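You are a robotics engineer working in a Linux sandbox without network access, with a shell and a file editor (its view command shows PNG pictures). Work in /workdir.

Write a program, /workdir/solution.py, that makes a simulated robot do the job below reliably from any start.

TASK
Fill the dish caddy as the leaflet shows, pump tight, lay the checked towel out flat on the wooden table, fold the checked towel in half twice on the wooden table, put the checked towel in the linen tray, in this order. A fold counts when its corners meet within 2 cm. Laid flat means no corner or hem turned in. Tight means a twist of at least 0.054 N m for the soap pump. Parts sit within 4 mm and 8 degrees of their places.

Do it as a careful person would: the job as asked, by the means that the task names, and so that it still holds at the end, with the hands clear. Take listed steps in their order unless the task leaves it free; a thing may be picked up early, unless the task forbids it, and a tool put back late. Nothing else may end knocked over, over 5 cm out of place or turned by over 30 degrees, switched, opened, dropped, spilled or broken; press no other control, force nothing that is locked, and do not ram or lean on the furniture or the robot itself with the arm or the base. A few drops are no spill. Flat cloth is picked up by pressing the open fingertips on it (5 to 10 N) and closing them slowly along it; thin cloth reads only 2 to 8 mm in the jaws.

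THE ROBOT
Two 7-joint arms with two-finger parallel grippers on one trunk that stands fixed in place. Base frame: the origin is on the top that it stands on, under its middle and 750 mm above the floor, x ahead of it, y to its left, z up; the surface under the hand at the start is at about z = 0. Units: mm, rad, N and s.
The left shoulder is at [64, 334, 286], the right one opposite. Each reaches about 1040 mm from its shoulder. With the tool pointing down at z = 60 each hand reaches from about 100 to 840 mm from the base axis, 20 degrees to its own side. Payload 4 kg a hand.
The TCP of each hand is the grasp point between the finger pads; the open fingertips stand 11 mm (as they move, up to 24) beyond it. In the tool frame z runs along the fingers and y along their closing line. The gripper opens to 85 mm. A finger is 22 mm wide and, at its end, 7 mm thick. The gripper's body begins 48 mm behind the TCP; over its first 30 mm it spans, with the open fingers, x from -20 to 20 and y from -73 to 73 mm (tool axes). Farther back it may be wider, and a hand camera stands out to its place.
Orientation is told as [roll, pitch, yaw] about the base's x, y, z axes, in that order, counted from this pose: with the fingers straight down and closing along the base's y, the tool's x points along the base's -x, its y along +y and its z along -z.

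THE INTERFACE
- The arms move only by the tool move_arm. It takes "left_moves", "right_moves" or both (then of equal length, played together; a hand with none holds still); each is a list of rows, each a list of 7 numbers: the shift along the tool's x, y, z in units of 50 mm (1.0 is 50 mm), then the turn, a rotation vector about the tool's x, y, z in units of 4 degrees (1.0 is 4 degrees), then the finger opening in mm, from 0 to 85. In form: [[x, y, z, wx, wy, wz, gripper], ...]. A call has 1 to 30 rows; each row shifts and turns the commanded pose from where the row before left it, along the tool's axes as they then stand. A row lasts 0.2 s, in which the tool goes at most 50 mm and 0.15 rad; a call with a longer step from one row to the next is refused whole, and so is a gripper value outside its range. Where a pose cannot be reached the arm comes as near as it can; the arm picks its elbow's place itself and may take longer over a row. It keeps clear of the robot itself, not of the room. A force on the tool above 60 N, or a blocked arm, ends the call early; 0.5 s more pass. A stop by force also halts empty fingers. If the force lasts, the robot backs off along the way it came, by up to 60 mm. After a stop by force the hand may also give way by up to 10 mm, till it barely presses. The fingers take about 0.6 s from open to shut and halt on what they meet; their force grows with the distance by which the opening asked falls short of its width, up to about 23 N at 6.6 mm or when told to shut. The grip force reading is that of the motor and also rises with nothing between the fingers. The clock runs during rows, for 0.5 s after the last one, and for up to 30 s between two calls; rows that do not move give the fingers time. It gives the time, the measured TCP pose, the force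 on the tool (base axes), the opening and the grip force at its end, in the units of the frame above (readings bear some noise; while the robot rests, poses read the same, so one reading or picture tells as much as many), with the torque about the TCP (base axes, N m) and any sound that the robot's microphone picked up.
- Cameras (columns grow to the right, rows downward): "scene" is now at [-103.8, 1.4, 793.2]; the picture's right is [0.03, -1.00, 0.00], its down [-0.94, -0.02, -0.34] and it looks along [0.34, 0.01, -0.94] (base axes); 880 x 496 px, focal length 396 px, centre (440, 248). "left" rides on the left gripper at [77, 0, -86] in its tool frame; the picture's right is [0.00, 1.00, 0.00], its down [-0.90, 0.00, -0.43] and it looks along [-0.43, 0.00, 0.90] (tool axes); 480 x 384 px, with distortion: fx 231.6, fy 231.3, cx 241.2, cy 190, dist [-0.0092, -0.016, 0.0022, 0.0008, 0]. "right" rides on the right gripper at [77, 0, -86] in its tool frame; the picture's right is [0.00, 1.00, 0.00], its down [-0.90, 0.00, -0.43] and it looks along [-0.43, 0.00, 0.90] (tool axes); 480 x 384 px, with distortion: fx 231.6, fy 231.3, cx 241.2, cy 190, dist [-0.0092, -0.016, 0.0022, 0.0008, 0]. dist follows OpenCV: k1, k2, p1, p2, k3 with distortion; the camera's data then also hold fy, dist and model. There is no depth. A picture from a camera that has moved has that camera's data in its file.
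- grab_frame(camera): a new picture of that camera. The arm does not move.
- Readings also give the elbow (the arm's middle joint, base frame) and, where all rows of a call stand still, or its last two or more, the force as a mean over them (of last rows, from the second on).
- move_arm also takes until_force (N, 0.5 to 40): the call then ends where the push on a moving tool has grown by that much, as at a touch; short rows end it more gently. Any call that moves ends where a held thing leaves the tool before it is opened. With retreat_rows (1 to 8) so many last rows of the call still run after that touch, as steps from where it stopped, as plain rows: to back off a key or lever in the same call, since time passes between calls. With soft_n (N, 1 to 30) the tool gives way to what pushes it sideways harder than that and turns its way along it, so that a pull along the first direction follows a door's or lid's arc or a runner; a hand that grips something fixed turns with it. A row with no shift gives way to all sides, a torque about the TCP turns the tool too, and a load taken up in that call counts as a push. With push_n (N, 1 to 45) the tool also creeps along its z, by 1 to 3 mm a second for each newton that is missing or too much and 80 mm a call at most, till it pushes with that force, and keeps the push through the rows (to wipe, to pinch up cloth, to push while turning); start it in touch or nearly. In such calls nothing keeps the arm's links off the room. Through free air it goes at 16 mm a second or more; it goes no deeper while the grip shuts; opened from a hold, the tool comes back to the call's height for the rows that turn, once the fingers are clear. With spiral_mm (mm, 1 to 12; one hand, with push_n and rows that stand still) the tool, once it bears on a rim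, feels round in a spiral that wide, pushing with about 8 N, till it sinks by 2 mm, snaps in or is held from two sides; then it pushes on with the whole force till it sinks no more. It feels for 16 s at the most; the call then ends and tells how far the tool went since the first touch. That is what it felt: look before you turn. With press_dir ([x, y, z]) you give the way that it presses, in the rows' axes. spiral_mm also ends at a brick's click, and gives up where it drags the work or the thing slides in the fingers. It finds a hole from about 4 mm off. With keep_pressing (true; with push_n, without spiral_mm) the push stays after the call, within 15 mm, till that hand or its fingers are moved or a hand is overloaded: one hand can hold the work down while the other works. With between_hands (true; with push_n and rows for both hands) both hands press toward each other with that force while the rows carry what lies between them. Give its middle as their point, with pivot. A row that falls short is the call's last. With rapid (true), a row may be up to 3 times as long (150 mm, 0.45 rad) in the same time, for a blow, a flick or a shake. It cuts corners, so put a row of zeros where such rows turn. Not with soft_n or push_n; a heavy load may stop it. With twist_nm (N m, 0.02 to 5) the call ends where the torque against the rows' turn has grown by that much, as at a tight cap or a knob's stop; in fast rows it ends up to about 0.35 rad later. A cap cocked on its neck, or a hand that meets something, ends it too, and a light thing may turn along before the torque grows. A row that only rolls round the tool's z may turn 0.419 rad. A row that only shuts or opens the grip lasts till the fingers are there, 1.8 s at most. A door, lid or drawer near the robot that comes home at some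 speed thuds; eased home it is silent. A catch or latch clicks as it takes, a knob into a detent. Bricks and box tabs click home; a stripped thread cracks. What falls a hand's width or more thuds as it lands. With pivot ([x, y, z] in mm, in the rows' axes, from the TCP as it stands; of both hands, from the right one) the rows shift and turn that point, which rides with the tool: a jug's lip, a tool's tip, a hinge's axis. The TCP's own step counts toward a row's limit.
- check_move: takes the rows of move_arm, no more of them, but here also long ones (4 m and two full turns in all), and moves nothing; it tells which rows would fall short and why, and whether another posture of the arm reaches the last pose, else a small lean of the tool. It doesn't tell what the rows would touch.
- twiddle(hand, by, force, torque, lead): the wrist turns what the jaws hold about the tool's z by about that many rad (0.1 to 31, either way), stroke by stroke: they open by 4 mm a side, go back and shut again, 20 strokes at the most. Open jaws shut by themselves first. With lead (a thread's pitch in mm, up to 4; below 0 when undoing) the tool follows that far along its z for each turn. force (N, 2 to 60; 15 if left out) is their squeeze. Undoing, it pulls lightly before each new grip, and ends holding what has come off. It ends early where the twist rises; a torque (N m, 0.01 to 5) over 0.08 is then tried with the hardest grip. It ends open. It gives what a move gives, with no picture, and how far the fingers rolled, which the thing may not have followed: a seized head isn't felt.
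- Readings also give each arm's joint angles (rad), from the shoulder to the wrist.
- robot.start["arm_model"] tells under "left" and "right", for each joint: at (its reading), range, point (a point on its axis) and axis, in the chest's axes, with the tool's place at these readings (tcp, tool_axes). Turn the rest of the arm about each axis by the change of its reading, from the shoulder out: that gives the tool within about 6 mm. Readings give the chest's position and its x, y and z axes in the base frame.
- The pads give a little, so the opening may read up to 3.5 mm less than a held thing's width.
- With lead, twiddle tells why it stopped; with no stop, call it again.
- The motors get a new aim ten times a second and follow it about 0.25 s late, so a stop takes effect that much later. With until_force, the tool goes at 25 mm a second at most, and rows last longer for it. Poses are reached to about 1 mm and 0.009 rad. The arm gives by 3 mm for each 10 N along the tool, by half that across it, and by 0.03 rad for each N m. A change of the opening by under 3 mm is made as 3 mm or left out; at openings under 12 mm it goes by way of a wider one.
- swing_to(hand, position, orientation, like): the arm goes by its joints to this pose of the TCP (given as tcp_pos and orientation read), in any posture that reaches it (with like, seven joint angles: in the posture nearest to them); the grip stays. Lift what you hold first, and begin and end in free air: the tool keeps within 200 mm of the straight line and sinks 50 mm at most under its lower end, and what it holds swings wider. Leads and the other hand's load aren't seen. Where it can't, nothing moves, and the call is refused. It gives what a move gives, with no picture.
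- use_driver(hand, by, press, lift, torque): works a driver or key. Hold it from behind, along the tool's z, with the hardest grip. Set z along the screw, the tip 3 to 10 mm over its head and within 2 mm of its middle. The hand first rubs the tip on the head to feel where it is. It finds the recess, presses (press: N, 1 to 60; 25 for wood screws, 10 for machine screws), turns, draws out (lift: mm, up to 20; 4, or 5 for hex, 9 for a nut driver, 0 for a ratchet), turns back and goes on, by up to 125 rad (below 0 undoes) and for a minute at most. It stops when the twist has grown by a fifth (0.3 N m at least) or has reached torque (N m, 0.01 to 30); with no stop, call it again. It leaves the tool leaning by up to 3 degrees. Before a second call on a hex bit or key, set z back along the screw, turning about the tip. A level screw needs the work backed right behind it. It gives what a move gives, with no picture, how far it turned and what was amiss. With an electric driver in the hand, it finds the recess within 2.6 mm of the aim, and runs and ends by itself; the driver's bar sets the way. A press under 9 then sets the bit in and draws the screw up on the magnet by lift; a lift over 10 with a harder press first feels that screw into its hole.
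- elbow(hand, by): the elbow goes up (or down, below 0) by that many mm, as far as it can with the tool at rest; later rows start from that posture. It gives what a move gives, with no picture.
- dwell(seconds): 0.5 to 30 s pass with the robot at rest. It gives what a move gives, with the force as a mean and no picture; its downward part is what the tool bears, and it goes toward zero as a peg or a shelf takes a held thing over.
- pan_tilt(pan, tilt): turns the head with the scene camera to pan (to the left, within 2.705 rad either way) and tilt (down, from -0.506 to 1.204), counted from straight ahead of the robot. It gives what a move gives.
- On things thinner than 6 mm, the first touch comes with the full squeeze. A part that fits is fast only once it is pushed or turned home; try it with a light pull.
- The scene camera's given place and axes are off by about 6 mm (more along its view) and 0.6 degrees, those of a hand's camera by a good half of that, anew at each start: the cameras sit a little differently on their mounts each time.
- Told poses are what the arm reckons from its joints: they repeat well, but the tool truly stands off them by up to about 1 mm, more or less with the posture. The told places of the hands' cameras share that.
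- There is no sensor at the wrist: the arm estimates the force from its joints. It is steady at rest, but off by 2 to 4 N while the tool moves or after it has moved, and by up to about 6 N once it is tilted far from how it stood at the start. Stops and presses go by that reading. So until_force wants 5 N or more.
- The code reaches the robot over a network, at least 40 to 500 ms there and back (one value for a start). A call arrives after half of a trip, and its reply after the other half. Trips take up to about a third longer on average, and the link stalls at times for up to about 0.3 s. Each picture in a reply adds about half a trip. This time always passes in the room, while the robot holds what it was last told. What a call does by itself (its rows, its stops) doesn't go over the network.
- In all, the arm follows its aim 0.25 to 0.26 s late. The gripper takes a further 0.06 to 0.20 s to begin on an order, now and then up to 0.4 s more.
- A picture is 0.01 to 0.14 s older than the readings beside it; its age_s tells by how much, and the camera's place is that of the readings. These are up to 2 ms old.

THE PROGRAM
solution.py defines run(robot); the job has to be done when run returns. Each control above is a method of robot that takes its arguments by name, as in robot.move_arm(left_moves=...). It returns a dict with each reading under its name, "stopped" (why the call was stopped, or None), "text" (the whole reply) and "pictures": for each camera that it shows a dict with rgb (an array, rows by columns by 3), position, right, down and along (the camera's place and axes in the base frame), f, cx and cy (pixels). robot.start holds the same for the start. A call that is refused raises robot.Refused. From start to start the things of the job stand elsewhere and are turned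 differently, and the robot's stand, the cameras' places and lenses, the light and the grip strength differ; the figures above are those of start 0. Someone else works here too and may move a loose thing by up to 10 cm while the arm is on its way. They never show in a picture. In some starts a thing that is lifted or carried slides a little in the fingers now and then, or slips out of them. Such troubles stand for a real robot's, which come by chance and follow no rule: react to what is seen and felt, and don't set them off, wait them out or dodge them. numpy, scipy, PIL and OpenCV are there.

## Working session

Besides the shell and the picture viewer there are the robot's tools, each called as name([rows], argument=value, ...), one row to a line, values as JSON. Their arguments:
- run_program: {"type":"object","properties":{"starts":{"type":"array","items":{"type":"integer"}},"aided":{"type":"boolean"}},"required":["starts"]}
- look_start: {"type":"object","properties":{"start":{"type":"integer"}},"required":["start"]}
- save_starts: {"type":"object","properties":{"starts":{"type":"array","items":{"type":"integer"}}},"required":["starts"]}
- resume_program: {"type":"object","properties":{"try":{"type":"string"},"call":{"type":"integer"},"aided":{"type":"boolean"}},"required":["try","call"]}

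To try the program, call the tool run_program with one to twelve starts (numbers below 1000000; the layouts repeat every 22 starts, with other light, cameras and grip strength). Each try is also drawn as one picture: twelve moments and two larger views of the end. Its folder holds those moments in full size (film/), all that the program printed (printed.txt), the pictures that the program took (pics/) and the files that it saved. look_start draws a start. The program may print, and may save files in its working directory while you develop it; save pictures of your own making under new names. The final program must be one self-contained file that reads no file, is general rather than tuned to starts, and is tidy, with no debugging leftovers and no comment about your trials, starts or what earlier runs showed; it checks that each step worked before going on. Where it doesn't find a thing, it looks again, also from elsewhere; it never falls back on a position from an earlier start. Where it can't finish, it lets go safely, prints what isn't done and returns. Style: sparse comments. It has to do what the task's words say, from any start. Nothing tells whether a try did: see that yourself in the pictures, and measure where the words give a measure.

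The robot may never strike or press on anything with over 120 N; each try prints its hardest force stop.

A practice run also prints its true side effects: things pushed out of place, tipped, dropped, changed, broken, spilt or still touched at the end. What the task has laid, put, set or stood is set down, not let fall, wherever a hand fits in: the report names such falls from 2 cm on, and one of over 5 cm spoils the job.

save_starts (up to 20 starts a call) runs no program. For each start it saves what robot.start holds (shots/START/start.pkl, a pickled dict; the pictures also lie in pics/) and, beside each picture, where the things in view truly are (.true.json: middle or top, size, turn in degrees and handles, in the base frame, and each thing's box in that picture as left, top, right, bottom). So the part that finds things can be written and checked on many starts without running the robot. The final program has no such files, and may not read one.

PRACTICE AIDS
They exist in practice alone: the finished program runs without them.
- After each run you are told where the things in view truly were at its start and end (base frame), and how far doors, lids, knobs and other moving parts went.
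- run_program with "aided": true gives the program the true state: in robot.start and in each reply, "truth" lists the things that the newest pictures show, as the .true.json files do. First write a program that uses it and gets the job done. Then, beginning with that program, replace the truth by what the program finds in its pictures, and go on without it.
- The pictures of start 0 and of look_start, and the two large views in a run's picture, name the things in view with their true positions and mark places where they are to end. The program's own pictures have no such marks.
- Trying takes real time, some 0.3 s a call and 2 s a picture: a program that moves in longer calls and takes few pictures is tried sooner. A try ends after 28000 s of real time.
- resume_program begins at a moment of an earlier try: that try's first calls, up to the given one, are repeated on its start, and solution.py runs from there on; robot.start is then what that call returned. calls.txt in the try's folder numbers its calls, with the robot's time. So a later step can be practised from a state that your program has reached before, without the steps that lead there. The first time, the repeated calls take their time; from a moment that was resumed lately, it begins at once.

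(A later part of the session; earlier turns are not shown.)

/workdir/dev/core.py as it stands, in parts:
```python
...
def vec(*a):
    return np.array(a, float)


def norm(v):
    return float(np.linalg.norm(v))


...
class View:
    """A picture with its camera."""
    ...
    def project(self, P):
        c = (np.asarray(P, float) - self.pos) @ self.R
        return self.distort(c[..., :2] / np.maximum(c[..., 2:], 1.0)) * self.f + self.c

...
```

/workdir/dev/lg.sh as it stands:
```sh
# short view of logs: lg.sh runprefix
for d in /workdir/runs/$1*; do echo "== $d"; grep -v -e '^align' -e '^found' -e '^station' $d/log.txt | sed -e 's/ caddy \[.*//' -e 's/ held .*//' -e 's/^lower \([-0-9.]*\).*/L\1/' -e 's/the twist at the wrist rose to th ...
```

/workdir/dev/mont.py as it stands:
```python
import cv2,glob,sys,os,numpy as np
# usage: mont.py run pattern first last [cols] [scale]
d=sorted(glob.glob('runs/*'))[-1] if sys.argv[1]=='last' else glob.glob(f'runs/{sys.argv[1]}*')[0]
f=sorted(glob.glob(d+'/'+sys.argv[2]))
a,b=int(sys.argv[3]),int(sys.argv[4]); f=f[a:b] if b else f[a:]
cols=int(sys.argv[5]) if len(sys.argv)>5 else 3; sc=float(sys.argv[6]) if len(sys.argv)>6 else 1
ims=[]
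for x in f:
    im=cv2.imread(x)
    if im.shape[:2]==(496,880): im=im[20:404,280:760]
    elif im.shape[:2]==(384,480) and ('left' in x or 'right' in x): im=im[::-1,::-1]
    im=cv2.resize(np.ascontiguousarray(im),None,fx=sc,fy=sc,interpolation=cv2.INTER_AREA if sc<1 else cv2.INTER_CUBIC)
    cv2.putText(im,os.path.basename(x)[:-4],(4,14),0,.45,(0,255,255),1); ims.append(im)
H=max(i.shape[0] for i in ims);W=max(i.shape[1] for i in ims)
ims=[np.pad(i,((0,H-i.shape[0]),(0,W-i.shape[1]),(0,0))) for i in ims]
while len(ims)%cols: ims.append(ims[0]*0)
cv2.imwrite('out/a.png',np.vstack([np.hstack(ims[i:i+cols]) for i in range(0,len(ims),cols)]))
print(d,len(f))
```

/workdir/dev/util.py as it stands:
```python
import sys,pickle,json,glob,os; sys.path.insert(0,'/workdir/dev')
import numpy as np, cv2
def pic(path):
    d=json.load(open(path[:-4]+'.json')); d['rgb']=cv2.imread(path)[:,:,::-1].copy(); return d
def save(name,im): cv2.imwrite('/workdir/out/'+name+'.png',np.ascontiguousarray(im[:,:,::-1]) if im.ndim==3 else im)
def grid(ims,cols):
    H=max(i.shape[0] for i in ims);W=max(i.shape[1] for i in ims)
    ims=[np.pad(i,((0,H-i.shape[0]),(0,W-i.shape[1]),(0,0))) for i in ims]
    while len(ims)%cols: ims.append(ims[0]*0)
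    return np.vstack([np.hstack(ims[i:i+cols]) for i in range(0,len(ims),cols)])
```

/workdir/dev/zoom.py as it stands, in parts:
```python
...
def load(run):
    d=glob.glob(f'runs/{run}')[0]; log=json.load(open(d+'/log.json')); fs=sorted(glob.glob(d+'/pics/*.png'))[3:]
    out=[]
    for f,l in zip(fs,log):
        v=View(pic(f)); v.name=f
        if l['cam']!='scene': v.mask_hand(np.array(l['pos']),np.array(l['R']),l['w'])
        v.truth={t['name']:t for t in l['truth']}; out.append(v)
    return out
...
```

run_program(starts=[0,7,13,3,6,9,10,11], aided=true)

```text
start 0: the program ran to its end; ended at 528 s after 257 calls; force stops 0; side effects: none; picture: runs/029_start0/film.png
truly, at the start (base frame, mm): drip cup middle [484.0, -642.0, 23.0], turned -109.0 degrees; palm brush middle [516.0, -540.0, 41.0], turned -167.0 degrees; dish sponge middle [353.0, -680.0, 32.0], turned -57.0 degrees; soap flask middle [346.0, -587.0, 57.0], turned 87.0 degrees; soap pump middle [433.0, -488.0, 20.0], turned -148.0 degrees; checked towel middle [363.0, -236.0, 21.0], its own corners [[432.0, -297.0, 1.0], [440.0, -201.0, 21.0], [220.0, -204.0, 1.0], [291.0, -288.0, 1.0]], 20% lying open; wooden table top [165.0, -230.0, 0.0], turned -90.0 degrees; towel tray top [382.0, 102.0, 4.0], turned 89.0 degrees; linen tray middle [382.0, 102.0, 14.0], turned 89.0 degrees; caddy board middle [365.0, -560.0, 35.0], turned 90.0 degrees; dish caddy middle [260.0, -560.0, 22.0], turned 90.0 degrees
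truly, at the end (base frame, mm): drip cup middle [260.0, -623.0, 29.0], turned -109.0 degrees; palm brush middle [259.0, -623.0, 51.0], turned -167.0 degrees; dish sponge middle [261.0, -563.0, 40.0], turned -90.0 degrees; soap flask middle [260.0, -492.0, 63.0], turned 88.0 degrees; soap pump middle [268.0, -492.0, 90.0], turned 88.0 degrees; checked towel middle [363.0, -236.0, 21.0], its own corners [[432.0, -297.0, 1.0], [440.0, -201.0, 21.0], [220.0, -204.0, 1.0], [291.0, -288.0, 1.0]], 20% lying open; wooden table top [165.0, -230.0, 0.0], turned -90.0 degrees; towel tray top [382.0, 102.0, 4.0], turned 89.0 degrees; dish caddy middle [260.0, -560.0, 22.0], turned 90.0 degrees; caddy board middle [365.0, -560.0, 35.0], turned 90.0 degrees; caddy leaflet middle [35.0, -664.0, 133.0], turned 89.0 degrees; linen tray middle [382.0, 102.0, 14.0], turned 89.0 degrees

start 7: the program ran to its end; ended at 499 s after 336 calls; force stops 0; side effects: none; picture: runs/029_start7/film.png
truly, at the start (base frame, mm): drip cup middle [481.0, -604.0, 23.0], turned 128.0 degrees; palm brush middle [471.0, -479.0, 41.0], turned 126.0 degrees; dish sponge middle [387.0, -635.0, 34.0], turned 90.0 degrees; soap flask middle [395.0, -549.0, 57.0], turned 123.0 degrees; soap pump middle [361.0, -460.0, 28.0], turned 107.0 degrees; checked towel middle [275.0, -228.0, 19.0], its own corners [[319.0, -322.0, 1.0], [369.0, -229.0, 22.0], [141.0, -181.0, 1.0], [156.0, -148.0, 20.0]], 22% lying open; wooden table top [165.0, -230.0, 0.0], turned -90.0 degrees; towel tray top [317.0, 117.0, 4.0], turned 115.0 degrees; caddy board middle [365.0, -560.0, 35.0], turned 90.0 degrees; dish caddy middle [260.0, -560.0, 22.0], turned 90.0 degrees; linen tray middle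 [317.0, 117.0, 14.0], turned 115.0 degrees
truly, at the end (base frame, mm): drip cup middle [261.0, -623.0, 29.0], turned 128.0 degrees; palm brush middle [259.0, -624.0, 51.0], turned 127.0 degrees; dish sponge middle [260.0, -564.0, 40.0], turned 91.0 degrees; soap flask middle [259.0, -491.0, 63.0], turned 90.0 degrees; soap pump middle [360.0, -459.0, 28.0], turned 106.0 degrees; checked towel middle [275.0, -228.0, 19.0], its own corners [[319.0, -322.0, 1.0], [369.0, -229.0, 22.0], [141.0, -181.0, 1.0], [156.0, -148.0, 20.0]], 22% lying open; wooden table top [165.0, -230.0, 0.0], turned -90.0 degrees; towel tray top [317.0, 117.0, 4.0], turned 115.0 degrees; caddy board middle [365.0, -558.0, 35.0], turned 90.0 degrees; dish caddy middle [260.0, -559.0, 22.0], turned 91.0 degrees; linen tray middle [317.0, 117.0, 14.0], turned 115.0 degrees; caddy leaflet middle [0.0, -622.0, 133.0], turned 79.0 degrees
FAILED the pump could not be put in its place

start 13: the program ran to its end; ended at 582 s after 304 calls; force stops 0; side effects: none; picture: runs/029_start13/film.png
truly, at the start (base frame, mm): drip cup middle [375.0, -665.0, 23.0], turned 4.0 degrees; palm brush middle [421.0, -393.0, 22.0], turned 177.0 degrees; dish sponge middle [503.0, -409.0, 14.0], turned -91.0 degrees; soap flask middle [470.0, -669.0, 57.0], turned -13.0 degrees; soap pump middle [323.0, -529.0, 20.0], turned 167.0 degrees; checked towel middle [254.0, -257.0, 19.0], its own corners [[301.0, -340.0, 1.0], [350.0, -249.0, 20.0], [135.0, -198.0, 8.0], [119.0, -196.0, 17.0]], 23% lying open; wooden table top [165.0, -230.0, 0.0], turned -90.0 degrees; towel tray top [335.0, 101.0, 4.0], turned 94.0 degrees; caddy board middle [365.0, -560.0, 35.0], turned 90.0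 degrees; dish caddy middle [260.0, -560.0, 22.0], turned 90.0 degrees; linen tray middle [335.0, 101.0, 14.0], turned 94.0 degrees; caddy leaflet middle [63.0, -680.0, 133.0], turned 83.0 degrees
truly, at the end (base frame, mm): drip cup middle [260.0, -624.0, 29.0], turned -7.0 degrees; palm brush middle [259.0, -623.0, 51.0], turned -146.0 degrees; dish sponge middle [262.0, -564.0, 40.0], turned -90.0 degrees; soap flask middle [260.0, -492.0, 63.0], turned -3.0 degrees; soap pump middle [269.0, -492.0, 90.0], turned 88.0 degrees; checked towel middle [254.0, -257.0, 19.0], its own corners [[301.0, -340.0, 1.0], [350.0, -249.0, 20.0], [135.0, -198.0, 8.0], [119.0, -196.0, 17.0]], 23% lying open; wooden table top [165.0, -230.0, 0.0], turned -90.0 degrees; towel tray top [335.0, 101.0, 4.0], turned 94.0 degrees; dish caddy middle [260.0, -560.0, 22.0], turned 90.0 degrees; caddy board middle [365.0, -560.0, 35.0], turned 90.0 degrees; caddy leaflet middle [63.0, -680.0, 133.0], turned 83.0 degrees; linen tray middle [335.0, 101.0, 14.0], turned 94.0 degrees
drip cup: stopped in row 2 (right hand): the held thing left the tool; the commanded pose is now the measured one

start 3: the program ran to its end; ended at 430 s after 308 calls; force stops 0; side effects: none; picture: runs/029_start3/film.png
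truly, at the start (base frame, mm): drip cup middle [534.0, -581.0, 21.0], turned 169.0 degrees; palm brush middle [490.0, -471.0, 41.0], turned 161.0 degrees; dish sponge middle [383.0, -666.0, 34.0], turned -89.0 degrees; soap flask middle [347.0, -552.0, 57.0], turned -79.0 degrees; soap pump middle [364.0, -459.0, 20.0], turned -35.0 degrees; checked towel middle [300.0, -263.0, 20.0], its own corners [[348.0, -368.0, 1.0], [397.0, -266.0, 5.0], [168.0, -212.0, 1.0], [266.0, -254.0, 15.0]], 23% lying open; wooden table top [165.0, -230.0, 0.0], turned -90.0 degrees; towel tray top [306.0, 130.0, 4.0], turned 64.0 degrees; caddy leaflet middle [38.0, -662.0, 133.0], turned 101.0 degrees; dish caddy middle [260.0, -560.0, 22.0], turned 90.0 degrees; caddy board middle [365.0, -560.0, 35.0], turned 90.0 degrees; linen tray middle [306.0, 130.0, 14.0], turned 64.0 degrees
truly, at the end (base frame, mm): drip cup middle [259.0, -624.0, 29.0], turned -138.0 degrees; palm brush middle [260.0, -624.0, 51.0], turned 168.0 degrees; dish sponge middle [259.0, -564.0, 40.0], turned -90.0 degrees; soap flask middle [259.0, -492.0, 63.0], turned -90.0 degrees; soap pump middle [438.0, -612.0, 20.0], turned 129.0 degrees; checked towel middle [300.0, -263.0, 20.0], its own corners [[348.0, -368.0, 1.0], [397.0, -266.0, 5.0], [168.0, -212.0, 1.0], [266.0, -254.0, 15.0]], 23% lying open; wooden table top [165.0, -230.0, 0.0], turned -90.0 degrees; towel tray top [306.0, 130.0, 4.0], turned 64.0 degrees; caddy board middle [365.0, -560.0, 35.0], turned 90.0 degrees; dish caddy middle [260.0, -560.0, 22.0], turned 90.0 degrees; linen tray middle [306.0, 130.0, 14.0], turned 64.0 degrees; caddy leaflet middle [38.0, -662.0, 133.0], turned 101.0 degrees
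drip cup: stopped in row 3 (right hand): the held thing left the tool; the commanded pose is now the measured one
FAILED the pump could not be put in its place

start 6: the program ran to its end; ended at 253 s after 166 calls; force stops 0; side effects: none; picture: runs/029_start6/film.png
truly, at the start (base frame, mm): drip cup middle [504.0, -612.0, 23.0], turned -116.0 degrees; palm brush middle [463.0, -517.0, 41.0], turned 70.0 degrees; dish sponge middle [396.0, -588.0, 34.0], turned -89.0 degrees; soap flask middle [469.0, -384.0, 23.0], turned 9.0 degrees; soap pump middle [347.0, -419.0, 12.0], turned 98.0 degrees; checked towel middle [294.0, -237.0, 21.0], its own corners [[316.0, -332.0, 1.0], [388.0, -273.0, 14.0], [191.0, -128.0, 1.0], [191.0, -162.0, 1.0]], 23% lying open; wooden table top [165.0, -230.0, 0.0], turned -90.0 degrees; towel tray top [353.0, 126.0, 4.0], turned 87.0 degrees; caddy board middle [365.0, -560.0, 35.0], turned 90.0 degrees; dish caddy middle [260.0, -560.0, 22.0], turned 90.0 degrees; linen tray middle [353.0, 126.0, 14.0], turned 87.0 degrees
truly, at the end (base frame, mm): drip cup middle [260.0, -624.0, 29.0], turned -116.0 degrees; palm brush middle [259.0, -625.0, 51.0], turned 71.0 degrees; dish sponge middle [260.0, -563.0, 40.0], turned -90.0 degrees; soap flask middle [260.0, -493.0, 63.0], turned 90.0 degrees; soap pump middle [442.0, -607.0, 20.0], turned 128.0 degrees; checked towel middle [294.0, -237.0, 21.0], its own corners [[316.0, -332.0, 1.0], [388.0, -273.0, 14.0], [191.0, -128.0, 1.0], [191.0, -162.0, 1.0]], 23% lying open; wooden table top [165.0, -230.0, 0.0], turned -90.0 degrees; towel tray top [353.0, 126.0, 4.0], turned 87.0 degrees; caddy board middle [365.0, -560.0, 35.0], turned 90.0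 degrees; dish caddy middle [260.0, -560.0, 22.0], turned 90.0 degrees; linen tray middle [353.0, 126.0, 14.0], turned 87.0 degrees; caddy leaflet middle [23.0, -670.0, 133.0], turned 87.0 degrees
pump: the fingers met something on the way to the pump
pump: the fingers met something on the way to the pump
FAILED the pump could not be put in its place

start 9: the program ran to its end; ended at 477 s after 254 calls; force stops 0; side effects: none; picture: runs/029_start9/film.png
truly, at the start (base frame, mm): drip cup middle [457.0, -679.0, 21.0], turned -73.0 degrees; palm brush middle [504.0, -451.0, 41.0], turned 153.0 degrees; dish sponge middle [375.0, -708.0, 14.0], turned 100.0 degrees; soap flask middle [503.0, -529.0, 57.0], turned 130.0 degrees; soap pump middle [424.0, -543.0, 20.0], turned 141.0 degrees; checked towel middle [378.0, -246.0, 20.0], its own corners [[416.0, -331.0, 1.0], [472.0, -251.0, 10.0], [243.0, -187.0, 1.0], [254.0, -187.0, 5.0]], 22% lying open; wooden table top [165.0, -230.0, 0.0], turned -90.0 degrees; towel tray top [318.0, 59.0, 4.0], turned 84.0 degrees; caddy board middle [365.0, -560.0, 35.0], turned 90.0 degrees; dish caddy middle [260.0, -560.0, 22.0], turned 90.0 degrees; linen tray middle [318.0, 59.0, 14.0], turned 84.0 degrees
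truly, at the end (base frame, mm): drip cup middle [260.0, -623.0, 29.0], turned -73.0 degrees; palm brush middle [259.0, -623.0, 51.0], turned 154.0 degrees; dish sponge middle [459.0, -604.0, 22.0], turned -18.0 degrees; soap flask middle [503.0, -529.0, 57.0], turned 130.0 degrees; soap pump middle [424.0, -543.0, 20.0], turned 141.0 degrees; checked towel middle [378.0, -246.0, 20.0], its own corners [[416.0, -331.0, 1.0], [472.0, -251.0, 10.0], [243.0, -187.0, 1.0], [254.0, -187.0, 5.0]], 22% lying open; wooden table top [165.0, -230.0, 0.0], turned -90.0 degrees; towel tray top [318.0, 59.0, 4.0], turned 84.0 degrees; caddy board middle [365.0, -560.0, 35.0], turned 90.0 degrees; dish caddy middle [260.0, -560.0, 22.0], turned 90.0 degrees; linen tray middle [318.0, 59.0, 14.0], turned 84.0 degrees; caddy leaflet middle [57.0, -681.0, 133.0], turned 84.0 degrees
FAILED the sponge could not be put in its place

start 10: the program ran to its end; ended at 585 s after 257 calls; force stops 0; side effects: none; picture: runs/029_start10/film.png
truly, at the start (base frame, mm): drip cup middle [482.0, -679.0, 21.0], turned 165.0 degrees; palm brush middle [531.0, -434.0, 37.0], turned 171.0 degrees; dish sponge middle [389.0, -654.0, 34.0], turned -82.0 degrees; soap flask middle [487.0, -596.0, 57.0], turned -122.0 degrees; soap pump middle [335.0, -531.0, 20.0], turned -4.0 degrees; checked towel middle [293.0, -211.0, 18.0], its own corners [[314.0, -314.0, 1.0], [388.0, -256.0, 33.0], [197.0, -99.0, 1.0], [227.0, -174.0, 12.0]], 27% lying open; wooden table top [165.0, -230.0, 0.0], turned -90.0 degrees; towel tray top [342.0, 55.0, 4.0], turned 92.0 degrees; caddy leaflet middle [40.0, -670.0, 133.0], turned 102.0 degrees; dish caddy middle [260.0, -560.0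, 22.0], turned 90.0 degrees; linen tray middle [342.0, 55.0, 14.0], turned 92.0 degrees; caddy board middle [365.0, -560.0, 35.0], turned 90.0 degrees
truly, at the end (base frame, mm): drip cup middle [261.0, -623.0, 29.0], turned 165.0 degrees; palm brush middle [261.0, -623.0, 51.0], turned 156.0 degrees; dish sponge middle [261.0, -563.0, 40.0], turned -90.0 degrees; soap flask middle [260.0, -492.0, 63.0], turned -92.0 degrees; soap pump middle [269.0, -493.0, 90.0], turned 83.0 degrees; checked towel middle [293.0, -211.0, 18.0], its own corners [[314.0, -314.0, 1.0], [388.0, -256.0, 33.0], [197.0, -99.0, 1.0], [227.0, -174.0, 12.0]], 27% lying open; wooden table top [165.0, -230.0, 0.0], turned -90.0 degrees; towel tray top [342.0, 55.0, 4.0], turned 92.0 degrees; dish caddy middle [260.0, -560.0, 22.0], turned 90.0 degrees; caddy board middle [365.0, -560.0, 35.0], turned 90.0 degrees; caddy leaflet middle [40.0, -670.0, 133.0], turned 102.0 degrees; linen tray middle [342.0, 55.0, 14.0], turned 92.0 degrees

start 11: the program ran to its end; ended at 486 s after 245 calls; force stops 0; side effects: none; picture: runs/029_start11/film.png
truly, at the start (base frame, mm): drip cup middle [479.0, -603.0, 23.0], turned 180.0 degrees; palm brush middle [345.0, -615.0, 41.0], turned -147.0 degrees; dish sponge middle [404.0, -515.0, 34.0], turned -14.0 degrees; soap flask middle [511.0, -534.0, 57.0], turned 172.0 degrees; soap pump middle [377.0, -395.0, 14.0], turned -90.0 degrees; checked towel middle [279.0, -154.0, 19.0], its own corners [[296.0, -255.0, 1.0], [351.0, -168.0, 1.0], [151.0, -86.0, 1.0], [312.0, -149.0, 51.0]], 22% lying open; wooden table top [165.0, -180.0, 0.0], turned -90.0 degrees; towel tray top [301.0, 183.0, 4.0], turned 98.0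 degrees; caddy board middle [365.0, -510.0, 35.0], turned 90.0 degrees; dish caddy middle [260.0, -510.0, 22.0], turned 90.0 degrees; linen tray middle [301.0, 183.0, 14.0], turned 98.0 degrees; caddy leaflet middle [51.0, -620.0, 133.0], turned 91.0 degrees
truly, at the end (base frame, mm): drip cup middle [260.0, -573.0, 29.0], turned -180.0 degrees; palm brush middle [259.0, -574.0, 51.0], turned -147.0 degrees; dish sponge middle [259.0, -514.0, 40.0], turned -91.0 degrees; soap flask middle [260.0, -442.0, 63.0], turned 178.0 degrees; soap pump middle [269.0, -442.0, 90.0], turned 90.0 degrees; checked towel middle [279.0, -154.0, 19.0], its own corners [[296.0, -255.0, 1.0], [351.0, -168.0, 1.0], [151.0, -86.0, 1.0], [312.0, -149.0, 51.0]], 22% lying open; wooden table top [165.0, -180.0, 0.0], turned -90.0 degrees; towel tray top [301.0, 183.0, 4.0], turned 98.0 degrees; dish caddy middle [260.0, -510.0, 22.0], turned 90.0 degrees; caddy board middle [365.0, -511.0, 35.0], turned 90.0 degrees; linen tray middle [301.0, 183.0, 14.0], turned 98.0 degrees; caddy leaflet middle [51.0, -620.0, 133.0], turned 91.0 degrees
```

```bash
cd /workdir; sh dev/lg.sh 029
```

```text
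== /workdir/runs/029_start0
#29 drip cup w 54.0 21.9;L0.2;ok drip cup s0.60 [0.4 0.5 1. ] yaw -0
#58 palm brush w 31.5 21.8;L0.8;ok palm brush s0.59 [-0.4 0.3 0.9] yaw -0
#84 sponge w 44.7 6.7;L1.0;ok sponge s0.55 [1.3 1.2 0.8] yaw 0
#110 flask w 45.9 22.5;L20.6;L21.4;L21.9;L22.0;L22.0;L21.5;L0.3;ok flask s0.50 [-0.4 -1.2 0.1] yaw 90; #146 t239 elbow {'hand': 'right', 'by': 95.95} r[ 453.4 -486.1 160.7] F[ 2.4 -1.2 -0.1] w85.2/0.0 
#153 pump w 5.1 20.2;L-8.6; #172 t294 elbow {'hand': 'right', 'by': 106.29} r[ 505.7 -567.6 160.2] F[ 2.9 -2.7 1.9] w84.9/0.0 
#179 pump w 29.1 22.5;L0.7;ok pump s0.61 [0.7 0.5 0.3] yaw 169
#202 pump w 30.0 22.1;L11.9;L4.4;L-1.8;ok pump s0.57 [-0. 1.4 -1.8] yaw -1; tw 0.0 2 [ 259.1 -491.2 124. ] TW;ok pump s0.52 [ 0.6 0.6 -7.8] yaw -1;
== /workdir/runs/029_start10
#29 drip cup w 54.5 23.7;L1.5;ok drip cup s0.49 [0.8 0.3 0.7] yaw -90
#58 palm brush w 32.0 23.8;L0.7;ok palm brush s0.51 [1.4 0.6 0.8] yaw 45
#84 sponge w 44.4 6.2;L0.6;ok sponge s0.54 [0.5 0.8 0.8] yaw 0
#110 flask w 46.0 24.6;L-0.2;ok flask s0.47 [ 0.9 -0.1 -0.2] yaw 90
#136 pump w 5.5 22.8;L-8.2
#162 pump w 29.2 24.2;L60.4;L60.8;L60.9;L60.7;L60.7;L60.5;L60.5;L1.0;ok pump s0.51 [ 0.3 -0.1 0.6] yaw 165
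#202 pump w 29.9 24.0;L11.8;L5.5;L-0.6;ok pump s0.48 [-0.4 0.8 -1.3] yaw -9; tw 0.017 2 [ 260.6 -491. 124. ] TW;ok pump s0.51 [-1. 0.4 -7.8] yaw -9;
== /workdir/runs/029_start11
#28 drip cup w 54.7 26.0;L0.9;ok drip cup s0.55 [0.3 0.5 1. ] yaw -0
#58 palm brush w 31.7 27.3;L0.9;ok palm brush s0.60 [-0.6 -0.2 0.7] yaw -0
#83 sponge w 19.1 6.2;L1.5;ok sponge s0.53 [-0.6 0.4 1.8] yaw -0
#108 flask w 46.1 26.4;L-0.8;ok flask s0.50 [ 1. -0.6 -0.2] yaw 90
#135 pump w 29.2 25.6;L-9.3
#160 pump w 28.8 26.2;L20.2;L4.1;L58.9;L58.7;L1.1;ok pump s0.61 [-0.4 -0.4 -0.2] yaw 170
#194 pump w 29.2 26.1;L11.7;L-1.1;ok pump s0.53 [ 0.2 0.7 -1.3] yaw -0; tw 0.0 2 [ 260.1 -441.6 124.1] TW;ok pump s0.53 [-0.5 0.6 -7. ] yaw -1;
== /workdir/runs/029_start13
#46 drip cup w 54.8 33.8
#60 drip cup w 54.4 34.5;L-0.1;ok drip cup s0.63 [0.5 0.1 1.1] yaw -15
#89 palm brush w 31.3 33.9;L1.0;ok palm brush s0.65 [-1. -0.1 1.6] yaw 180
#116 sponge w 44.3 6.4;L2.4;ok sponge s0.56 [ 1.8 -0.3 3.9] yaw -180
#143 flask w 46.0 33.8;L0.7;ok flask s0.49 [-0.3 0.7 1.2] yaw 90
#170 pump w 29.2 33.6;L0.2
#188 pump w 29.2 33.6;L61.0;L60.2;L60.5;L60.4;L60.2;L60.3;L60.0;L60.2;L60.5;L60.5;L60.2;L60.3;L60.5;L60.6;L60.4;L40.9;L1.0;ok pump s0.66 [ 0.8 -0.9 1. ] yaw 168
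#252 pump w 30.0 34.0;L12.4;L-1.1;ok pump s0.58 [ 0.4 0.3 -1.3] yaw 1; tw 0.017 2 [ 260.7 -492.2 124.3] TW;ok pump s0.62 [ 0.1 -0.3 -6.7] yaw -0;
== /workdir/runs/029_start3
#28 drip cup w 54.9 43.2
#47 drip cup w 54.9 43.0;L0.5;ok drip cup s0.56 [-0.6 0.5 0.9] yaw 45
#76 palm brush w 31.5 42.2;L-0.8;ok palm brush s0.54 [ 0.3 -0.2 0.4] yaw 0
#102 sponge w 18.0 7.8;L1.0;ok sponge s0.55 [0.2 0.3 1.4] yaw -0
#128 flask w 45.9 42.9;L0.1;ok flask s0.46 [-0.1 -0.6 -0.3] yaw -0
#155 pump w 5.1 41.2;L-6.7
#180 pump w 28.8 42.4;L59.9;L59.6;L59.8;L59.7;L60.0;L59.6;L59.9;L59.7;L59.8;L60.0;L60.0;L59.9;L59.8;L59.9;L59.9;L59.8;L59.7;L59.6;L1.0
#249 pump w 28.8 41.9;L60.2;L59.9;L60.0;L59.7;L60.1;L60.0;L60.1;L60.1;L60.3;L60.1;L60.1;L60.2;L59.7;L60.0;L59.9;L59.9;L59.8;L59.9;L-0.9;
== /workdir/runs/029_start6
#28 drip cup w 54.0 21.3;L1.2;ok drip cup s0.58 [-0.1 0. 1.8] yaw -0
#57 palm brush w 31.6 19.5;L0.6;ok palm brush s0.58 [-0.3 -1.1 1.2] yaw 0
#83 sponge w 45.2 5.4;L1.0;ok sponge s0.55 [-0.2 1.5 1.5] yaw 0
#108 flask w 46.0 20.9;L1.1;ok flask s0.49 [ 0.1 -0.8 0.7] yaw -180
#159 pump w 29.2 20.9;L-7.9;
== /workdir/runs/029_start7
#28 drip cup w 54.8 24.4;L1.2;ok drip cup s0.60 [ 1. -0.4 1.4] yaw -0
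#57 palm brush w 31.6 24.0;L1.0;ok palm brush s0.62 [-1.1 -1.3 1.1] yaw 0
#83 sponge w 44.3 6.7;L0.7;ok sponge s0.53 [ 0.1 -0.5 1.5] yaw 0
#109 flask w 46.4 24.6;L22.0;L0.5;ok flask s0.50 [-0.4 -0.4 0.5] yaw -0
#139 pump w 29.2 24.4;L16.7;L59.8;L59.7;L34.9;L28.6;L15.4;L60.2;L59.1;L59.6;L59.8;L59.7;L59.9;L60.2;L60.1;L60.4;L60.1;L59.9;L60.1;L-0.5
#209 pump w 28.9 23.8;L59.5;L59.5;L59.9;L33.5;L23.5;L59.6;L59.6;L59.7;L60.0;L60.0;L25.8;L59.0;L59.8;L59.8;L59.7;L59.8;L59.6;L59.6;L0.6
#278 pump w 28.9 24.1;L59.4;L59.8;L59.7;L59.6;L59.1;L59.5;L59.4;L59.5;L59.6;L59.5;L33.6;L59.2;L59.3;L59.6;L59.6;L59.5;L59.3;L59.4;L1.0;
== /workdir/runs/029_start9
#30 drip cup w 54.7 28.8;L-0.0;ok drip cup s0.66 [0.4 1. 1.3] yaw -90
#59 palm brush w 32.0 28.5;L-0.2;ok palm brush s0.66 [0.4 0.1 0.8] yaw 1; #79 t149 elbow {'hand': 'right', 'by': 181.4} r[ 363. -626.3 159.4] F[ 0. -1.6 0.6] w84.8/0.0 right hand out of reach, approached as far as the arm can: row 1
#86 sponge w 43.9 6.5;L24.4;L19.7;L17.8;L16.4;L17.4;L16.8;L16.1;L15.2;L21.2;L19.4;L16.3;L14.9;L15.2;L15.5;L15.7;L15.3;L14.6;L12.4;L7.6; #157 t290 swing_to {'hand': 'right'} r[ 361.5 -626.2 330.3] F[-0.8 -1.5 0.5] w85.1/0.1 
#165 sponge w 43.9 7.2; #168 t313 elbow {'hand': 'right', 'by': 109.86} r[ 258.2 -572.1 162.2] F[-1.2 -0.1 -0.8] w44.5/5.3 ;L22.5;L22.7;L20.1;L18.0;L18.2;L16.8;L14.5;L13.9;L14.6;L14.7;L13.1;L13.0;L13.4;L10.7;L7.6;L7.8;L9.9;L7.5; #221 t400 elbow {'hand': 'right', 'by': 94.66} r[ 368.8 -682.3 149.8] F[ 0.3 -0.8 -0.3] w43.9/5.7 ;L11.2; #231 t430 swing_to {'hand': 'right'} r[ 393.8 -531.9 330. ] F[-1.4 -0.4 0.2] w85.1/0.1 
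#245 sponge w 44.5 6.3;L1.8;
```

```bash
cd /workdir; grep -A14 '#180' runs/029_start3/log.txt | cut -c1-150; cat > dev/t17.py <<'E'
from util import *
for f in ('core','shapes','parts','caddy'): exec(open(f'dev/{f}.py').read())
ims=[]
for run in ('029_start3','029_start13','029_start7'):
    fs=[]
    for f in sorted(glob.glob(f'runs/{run}/pics/*_right.png')):
        d=json.load(open(f[:-4]+'.json'))
        if np.linalg.norm(np.array(d['position'])[:2]-(390,-485))<150 and 100<d['position'][2]<175 and d['along'][2]>-0.45: fs.append(f)
    print(run,[f[-13:-10] for f in fs])
    for f in [fs[0],fs[1],fs[3],fs[4]]:
        v=View(pic(f)); uv=v.project(vec(390,-485,85)); s=4; M=np.array([[-s,0,160+s*uv[0]],[0,-s,160+s*uv[1]]])
        ims.append(cv2.warpAffine(v.rgb,M,(320,320),flags=cv2.INTER_CUBIC))
save('a',grid(ims,4))
E
python3 dev/t17.py
```

```text
took #180 pump w 28.8 42.4 held [-0.1 -0.  19. ] [  -0.1 -119.7   -0.1]
align #183 [-0.   0.1 -0.3] [-0.1 -2.8  0.2] seat [ 388.8 -485.6   78.8] el 544.8 
align #185 [-0.4  0.1 -0.5] [-0.  -0.2  0.1] seat [ 389.3 -485.7   78.8] el 549.1 
lower 59.9 [ 388.8 -501.8  148. ]
align #189 [0.3 0.  0. ] [ 0.  -0.4 -0. ] seat [ 389.1 -485.8   78.7] el 548.0 
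lower 59.6 [ 388.9 -501.4  148. ]
lower 59.8 [ 391.  -501.1  148.2]
lower 59.7 [ 390.  -500.5  148.1]
align #197 [-0.3  0.  -0. ] [-0.   0.2  0. ] seat [ 389.  -485.6   78.7] el 551.0 
lower 60.0 [ 388.4 -500.1  148.1]
lower 59.6 [ 388.6 -501.4  147.7]
lower 59.9 [ 388.5 -502.4  148. ]
lower 59.7 [ 390.1 -502.3  147.8]
align #207 [ 0.1  0.1 -0.2] [-0.1  0.   0.1] seat [ 388.6 -485.7   78.7] el 551.9 
lower 59.8 [ 390.9 -501.6  147.9]
029_start3 ['216', '218', '223', '231', '242', '253', '263', '290', '292', '296', '305', '315', '326', '336']
029_start13 ['117', '119', '225', '228', '232', '240', '251', '262', '272']
029_start7 ['169', '171', '175', '184', '195', '206', '217', '244', '246', '251', '259', '270', '281', '291', '318', '320', '324', '333', '343', '354', '364']
```

View /workdir/out/a.png

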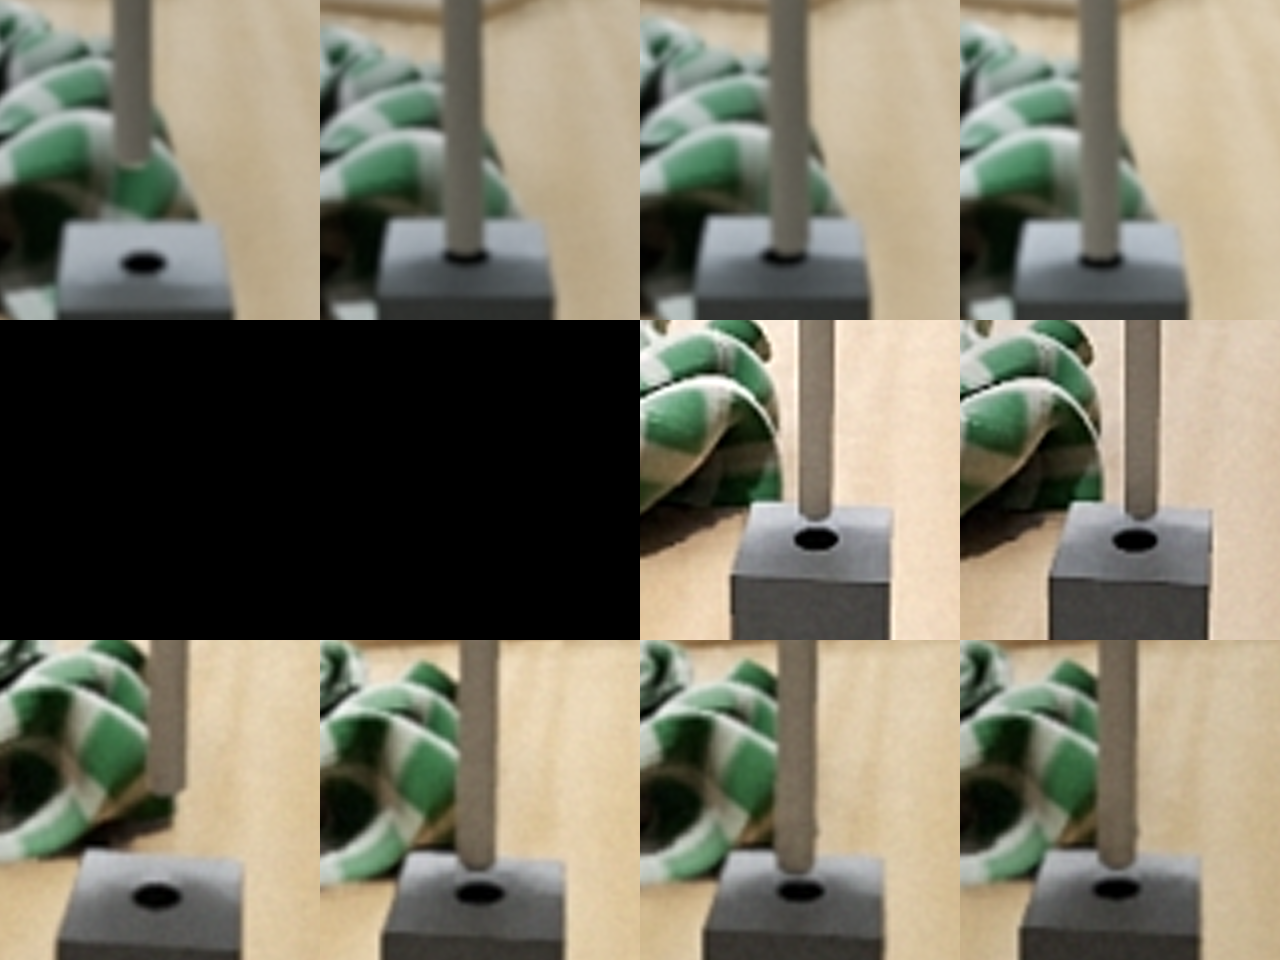

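```bash
cd /workdir; grep -A2 'pump w 2' runs/029_start{7,13,10,11,0}/log.txt | grep align | cut -c6-90; grep -A9 '#86' runs/029_start9/log.txt | cut -c1-130; grep 'found pump' runs/029_start6/log.txt; ls runs/029_start9/pics/*right.png | cut -c22-24 | tr '\n' ' '; ls runs/029_start6/pics/*right.png | cut -c22-24 | tr '\n' ' '; python3 dev/mont.py 029_start9 'pics/*_right.png' 21 29 4 0.68; cp out/a.png out/b.png;  python3 dev/mont.py 029_start6 'pics/*_right.png' -11 -3 4 0.68; python3 -c "
import cv2,numpy as np
cv2.imwrite('out/a.png',np.vstack([cv2.imread('out/b.png'),cv2.imread('out/a.png')]))"
```

```text
029_start7/log.txt-align #143 [ 1.5 -0.2  1.3] [ 0.2 -1.2 -0.3] seat [ 390.1 -483.5  
029_start7/log.txt-align #145 [-0.1  0.   0.2] [ 0.1  0.  -0.1] seat [ 390.3 -483.6  
029_start7/log.txt-align #212 [ 1.1 -0.   1. ] [ 0.  -0.8 -0. ] seat [ 389.8 -483.1  
029_start7/log.txt-align #214 [ 0.3 -0.   0.1] [ 0.1 -0.9 -0.1] seat [ 389.8 -483.1  
029_start7/log.txt-align #281 [ 1.4 -0.1  1.3] [ 0.1 -2.1 -0.1] seat [ 389.6 -482.4  
029_start7/log.txt-align #283 [-0.2 -0.   0.1] [ 0.  -0.3 -0. ] seat [ 389.8 -482.3  
029_start13/log.txt-align #191 [ 0.6 -0.3  0.8] [ 0.2  0.8 -0.3] seat [ 390.8 -484.4 
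029_start13/log.txt-align #193 [-0.2 -0.2 -0.4] [-0.2  0.6  0.2] seat [ 390.8 -484.5 
029_start10/log.txt-align #165 [-0.  -0.3 -0.3] [ 0.5  0.3 -0.7] seat [ 390.6 -485.  
029_start10/log.txt-align #167 [ 0.3 -0.  -0.2] [ 0.1  0.6 -0.1] seat [ 390.6 -485.1 
029_start10/log.txt-align #205 [0.7 0.1 0.5] [ 0.1 -1.2  0.1] seat [ 261.5 -492.1  11
029_start10/log.txt-align #207 [-0.3  0.  -0.3] [-0.2 -0.3 -0. ] seat [ 261.5 -492.1 
029_start11/log.txt-align #163 [-0.9  0.5 -0.8] [-0.4  0.5  0.4] seat [ 389.2 -434.7 
029_start11/log.txt-align #165 [-0.3  0.1 -0.5] [-0.  -0.3  0. ] seat [ 389.3 -434.8 
029_start11/log.txt-align #197 [-0.6  0.1 -0.5] [-0.2  0.2 -0. ] seat [ 260.  -441.9 
029_start11/log.txt-align #199 [-0.7  0.  -0. ] [-0.1 -1.6 -0. ] seat [ 260. -442.  1
029_start0/log.txt-align #182 [ 0.7 -0.3  0.9] [ 0.5 -0.4 -0.6] seat [ 391.2 -485.1  
029_start0/log.txt-align #184 [ 0.1 -0.2 -0.1] [ 0.2  0.1 -0.3] seat [ 391.3 -485.2  
took #86 sponge w 43.9 6.5 held [ 8.6  0.  24.4] [-104.7 -103.8   38. ]
align #91 [-1.3  0.  -0.7] [ -0.  -24.1   0. ] seat [ 258.6 -563.2   40. ] el 583.9 
align #93 [-0.4 -0.  -0.9] [ 0.   3.4 -0. ] seat [ 258.6 -563.2   40. ] el 651.0 
lower 24.4 [ 258.  -563.9   88.2]
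align #97 [2.4 0.  2. ] [ -0.  -12.5   0. ] seat [ 258.6 -563.2   40. ] el 642.0 
lower 19.7 [ 258.3 -557.3   85.4]
lower 17.8 [ 259.6 -555.9   83.5]
lower 16.4 [ 259.6 -555.2   82.1]
align #105 [ 1.2 -0.  -0.4] [-0.  26.7 -0. ] seat [ 258.6 -563.2   40. ] el 667.1 
lower 17.4 [ 257.9 -566.3   83.5]
found pump [ 365.3 -423.6   15.4] t92 s0.53
000 007 009 011 014 017 020 024 027 032 044 046 057 061 064 069 080 082 092 094 097 102 114 116 120 130 141 152 164 179 182 184 186 193 204 206 210 219 230 241 251 268 273 275 277 280 000 005 008 010 013 015 019 022 025 029 040 042 053 056 060 064 075 077 087 089 092 095 105 107 116 119 121 124 136 138 147 149 152 155 165 169 179 182 runs/029_start9 8
runs/029_start6 8
```

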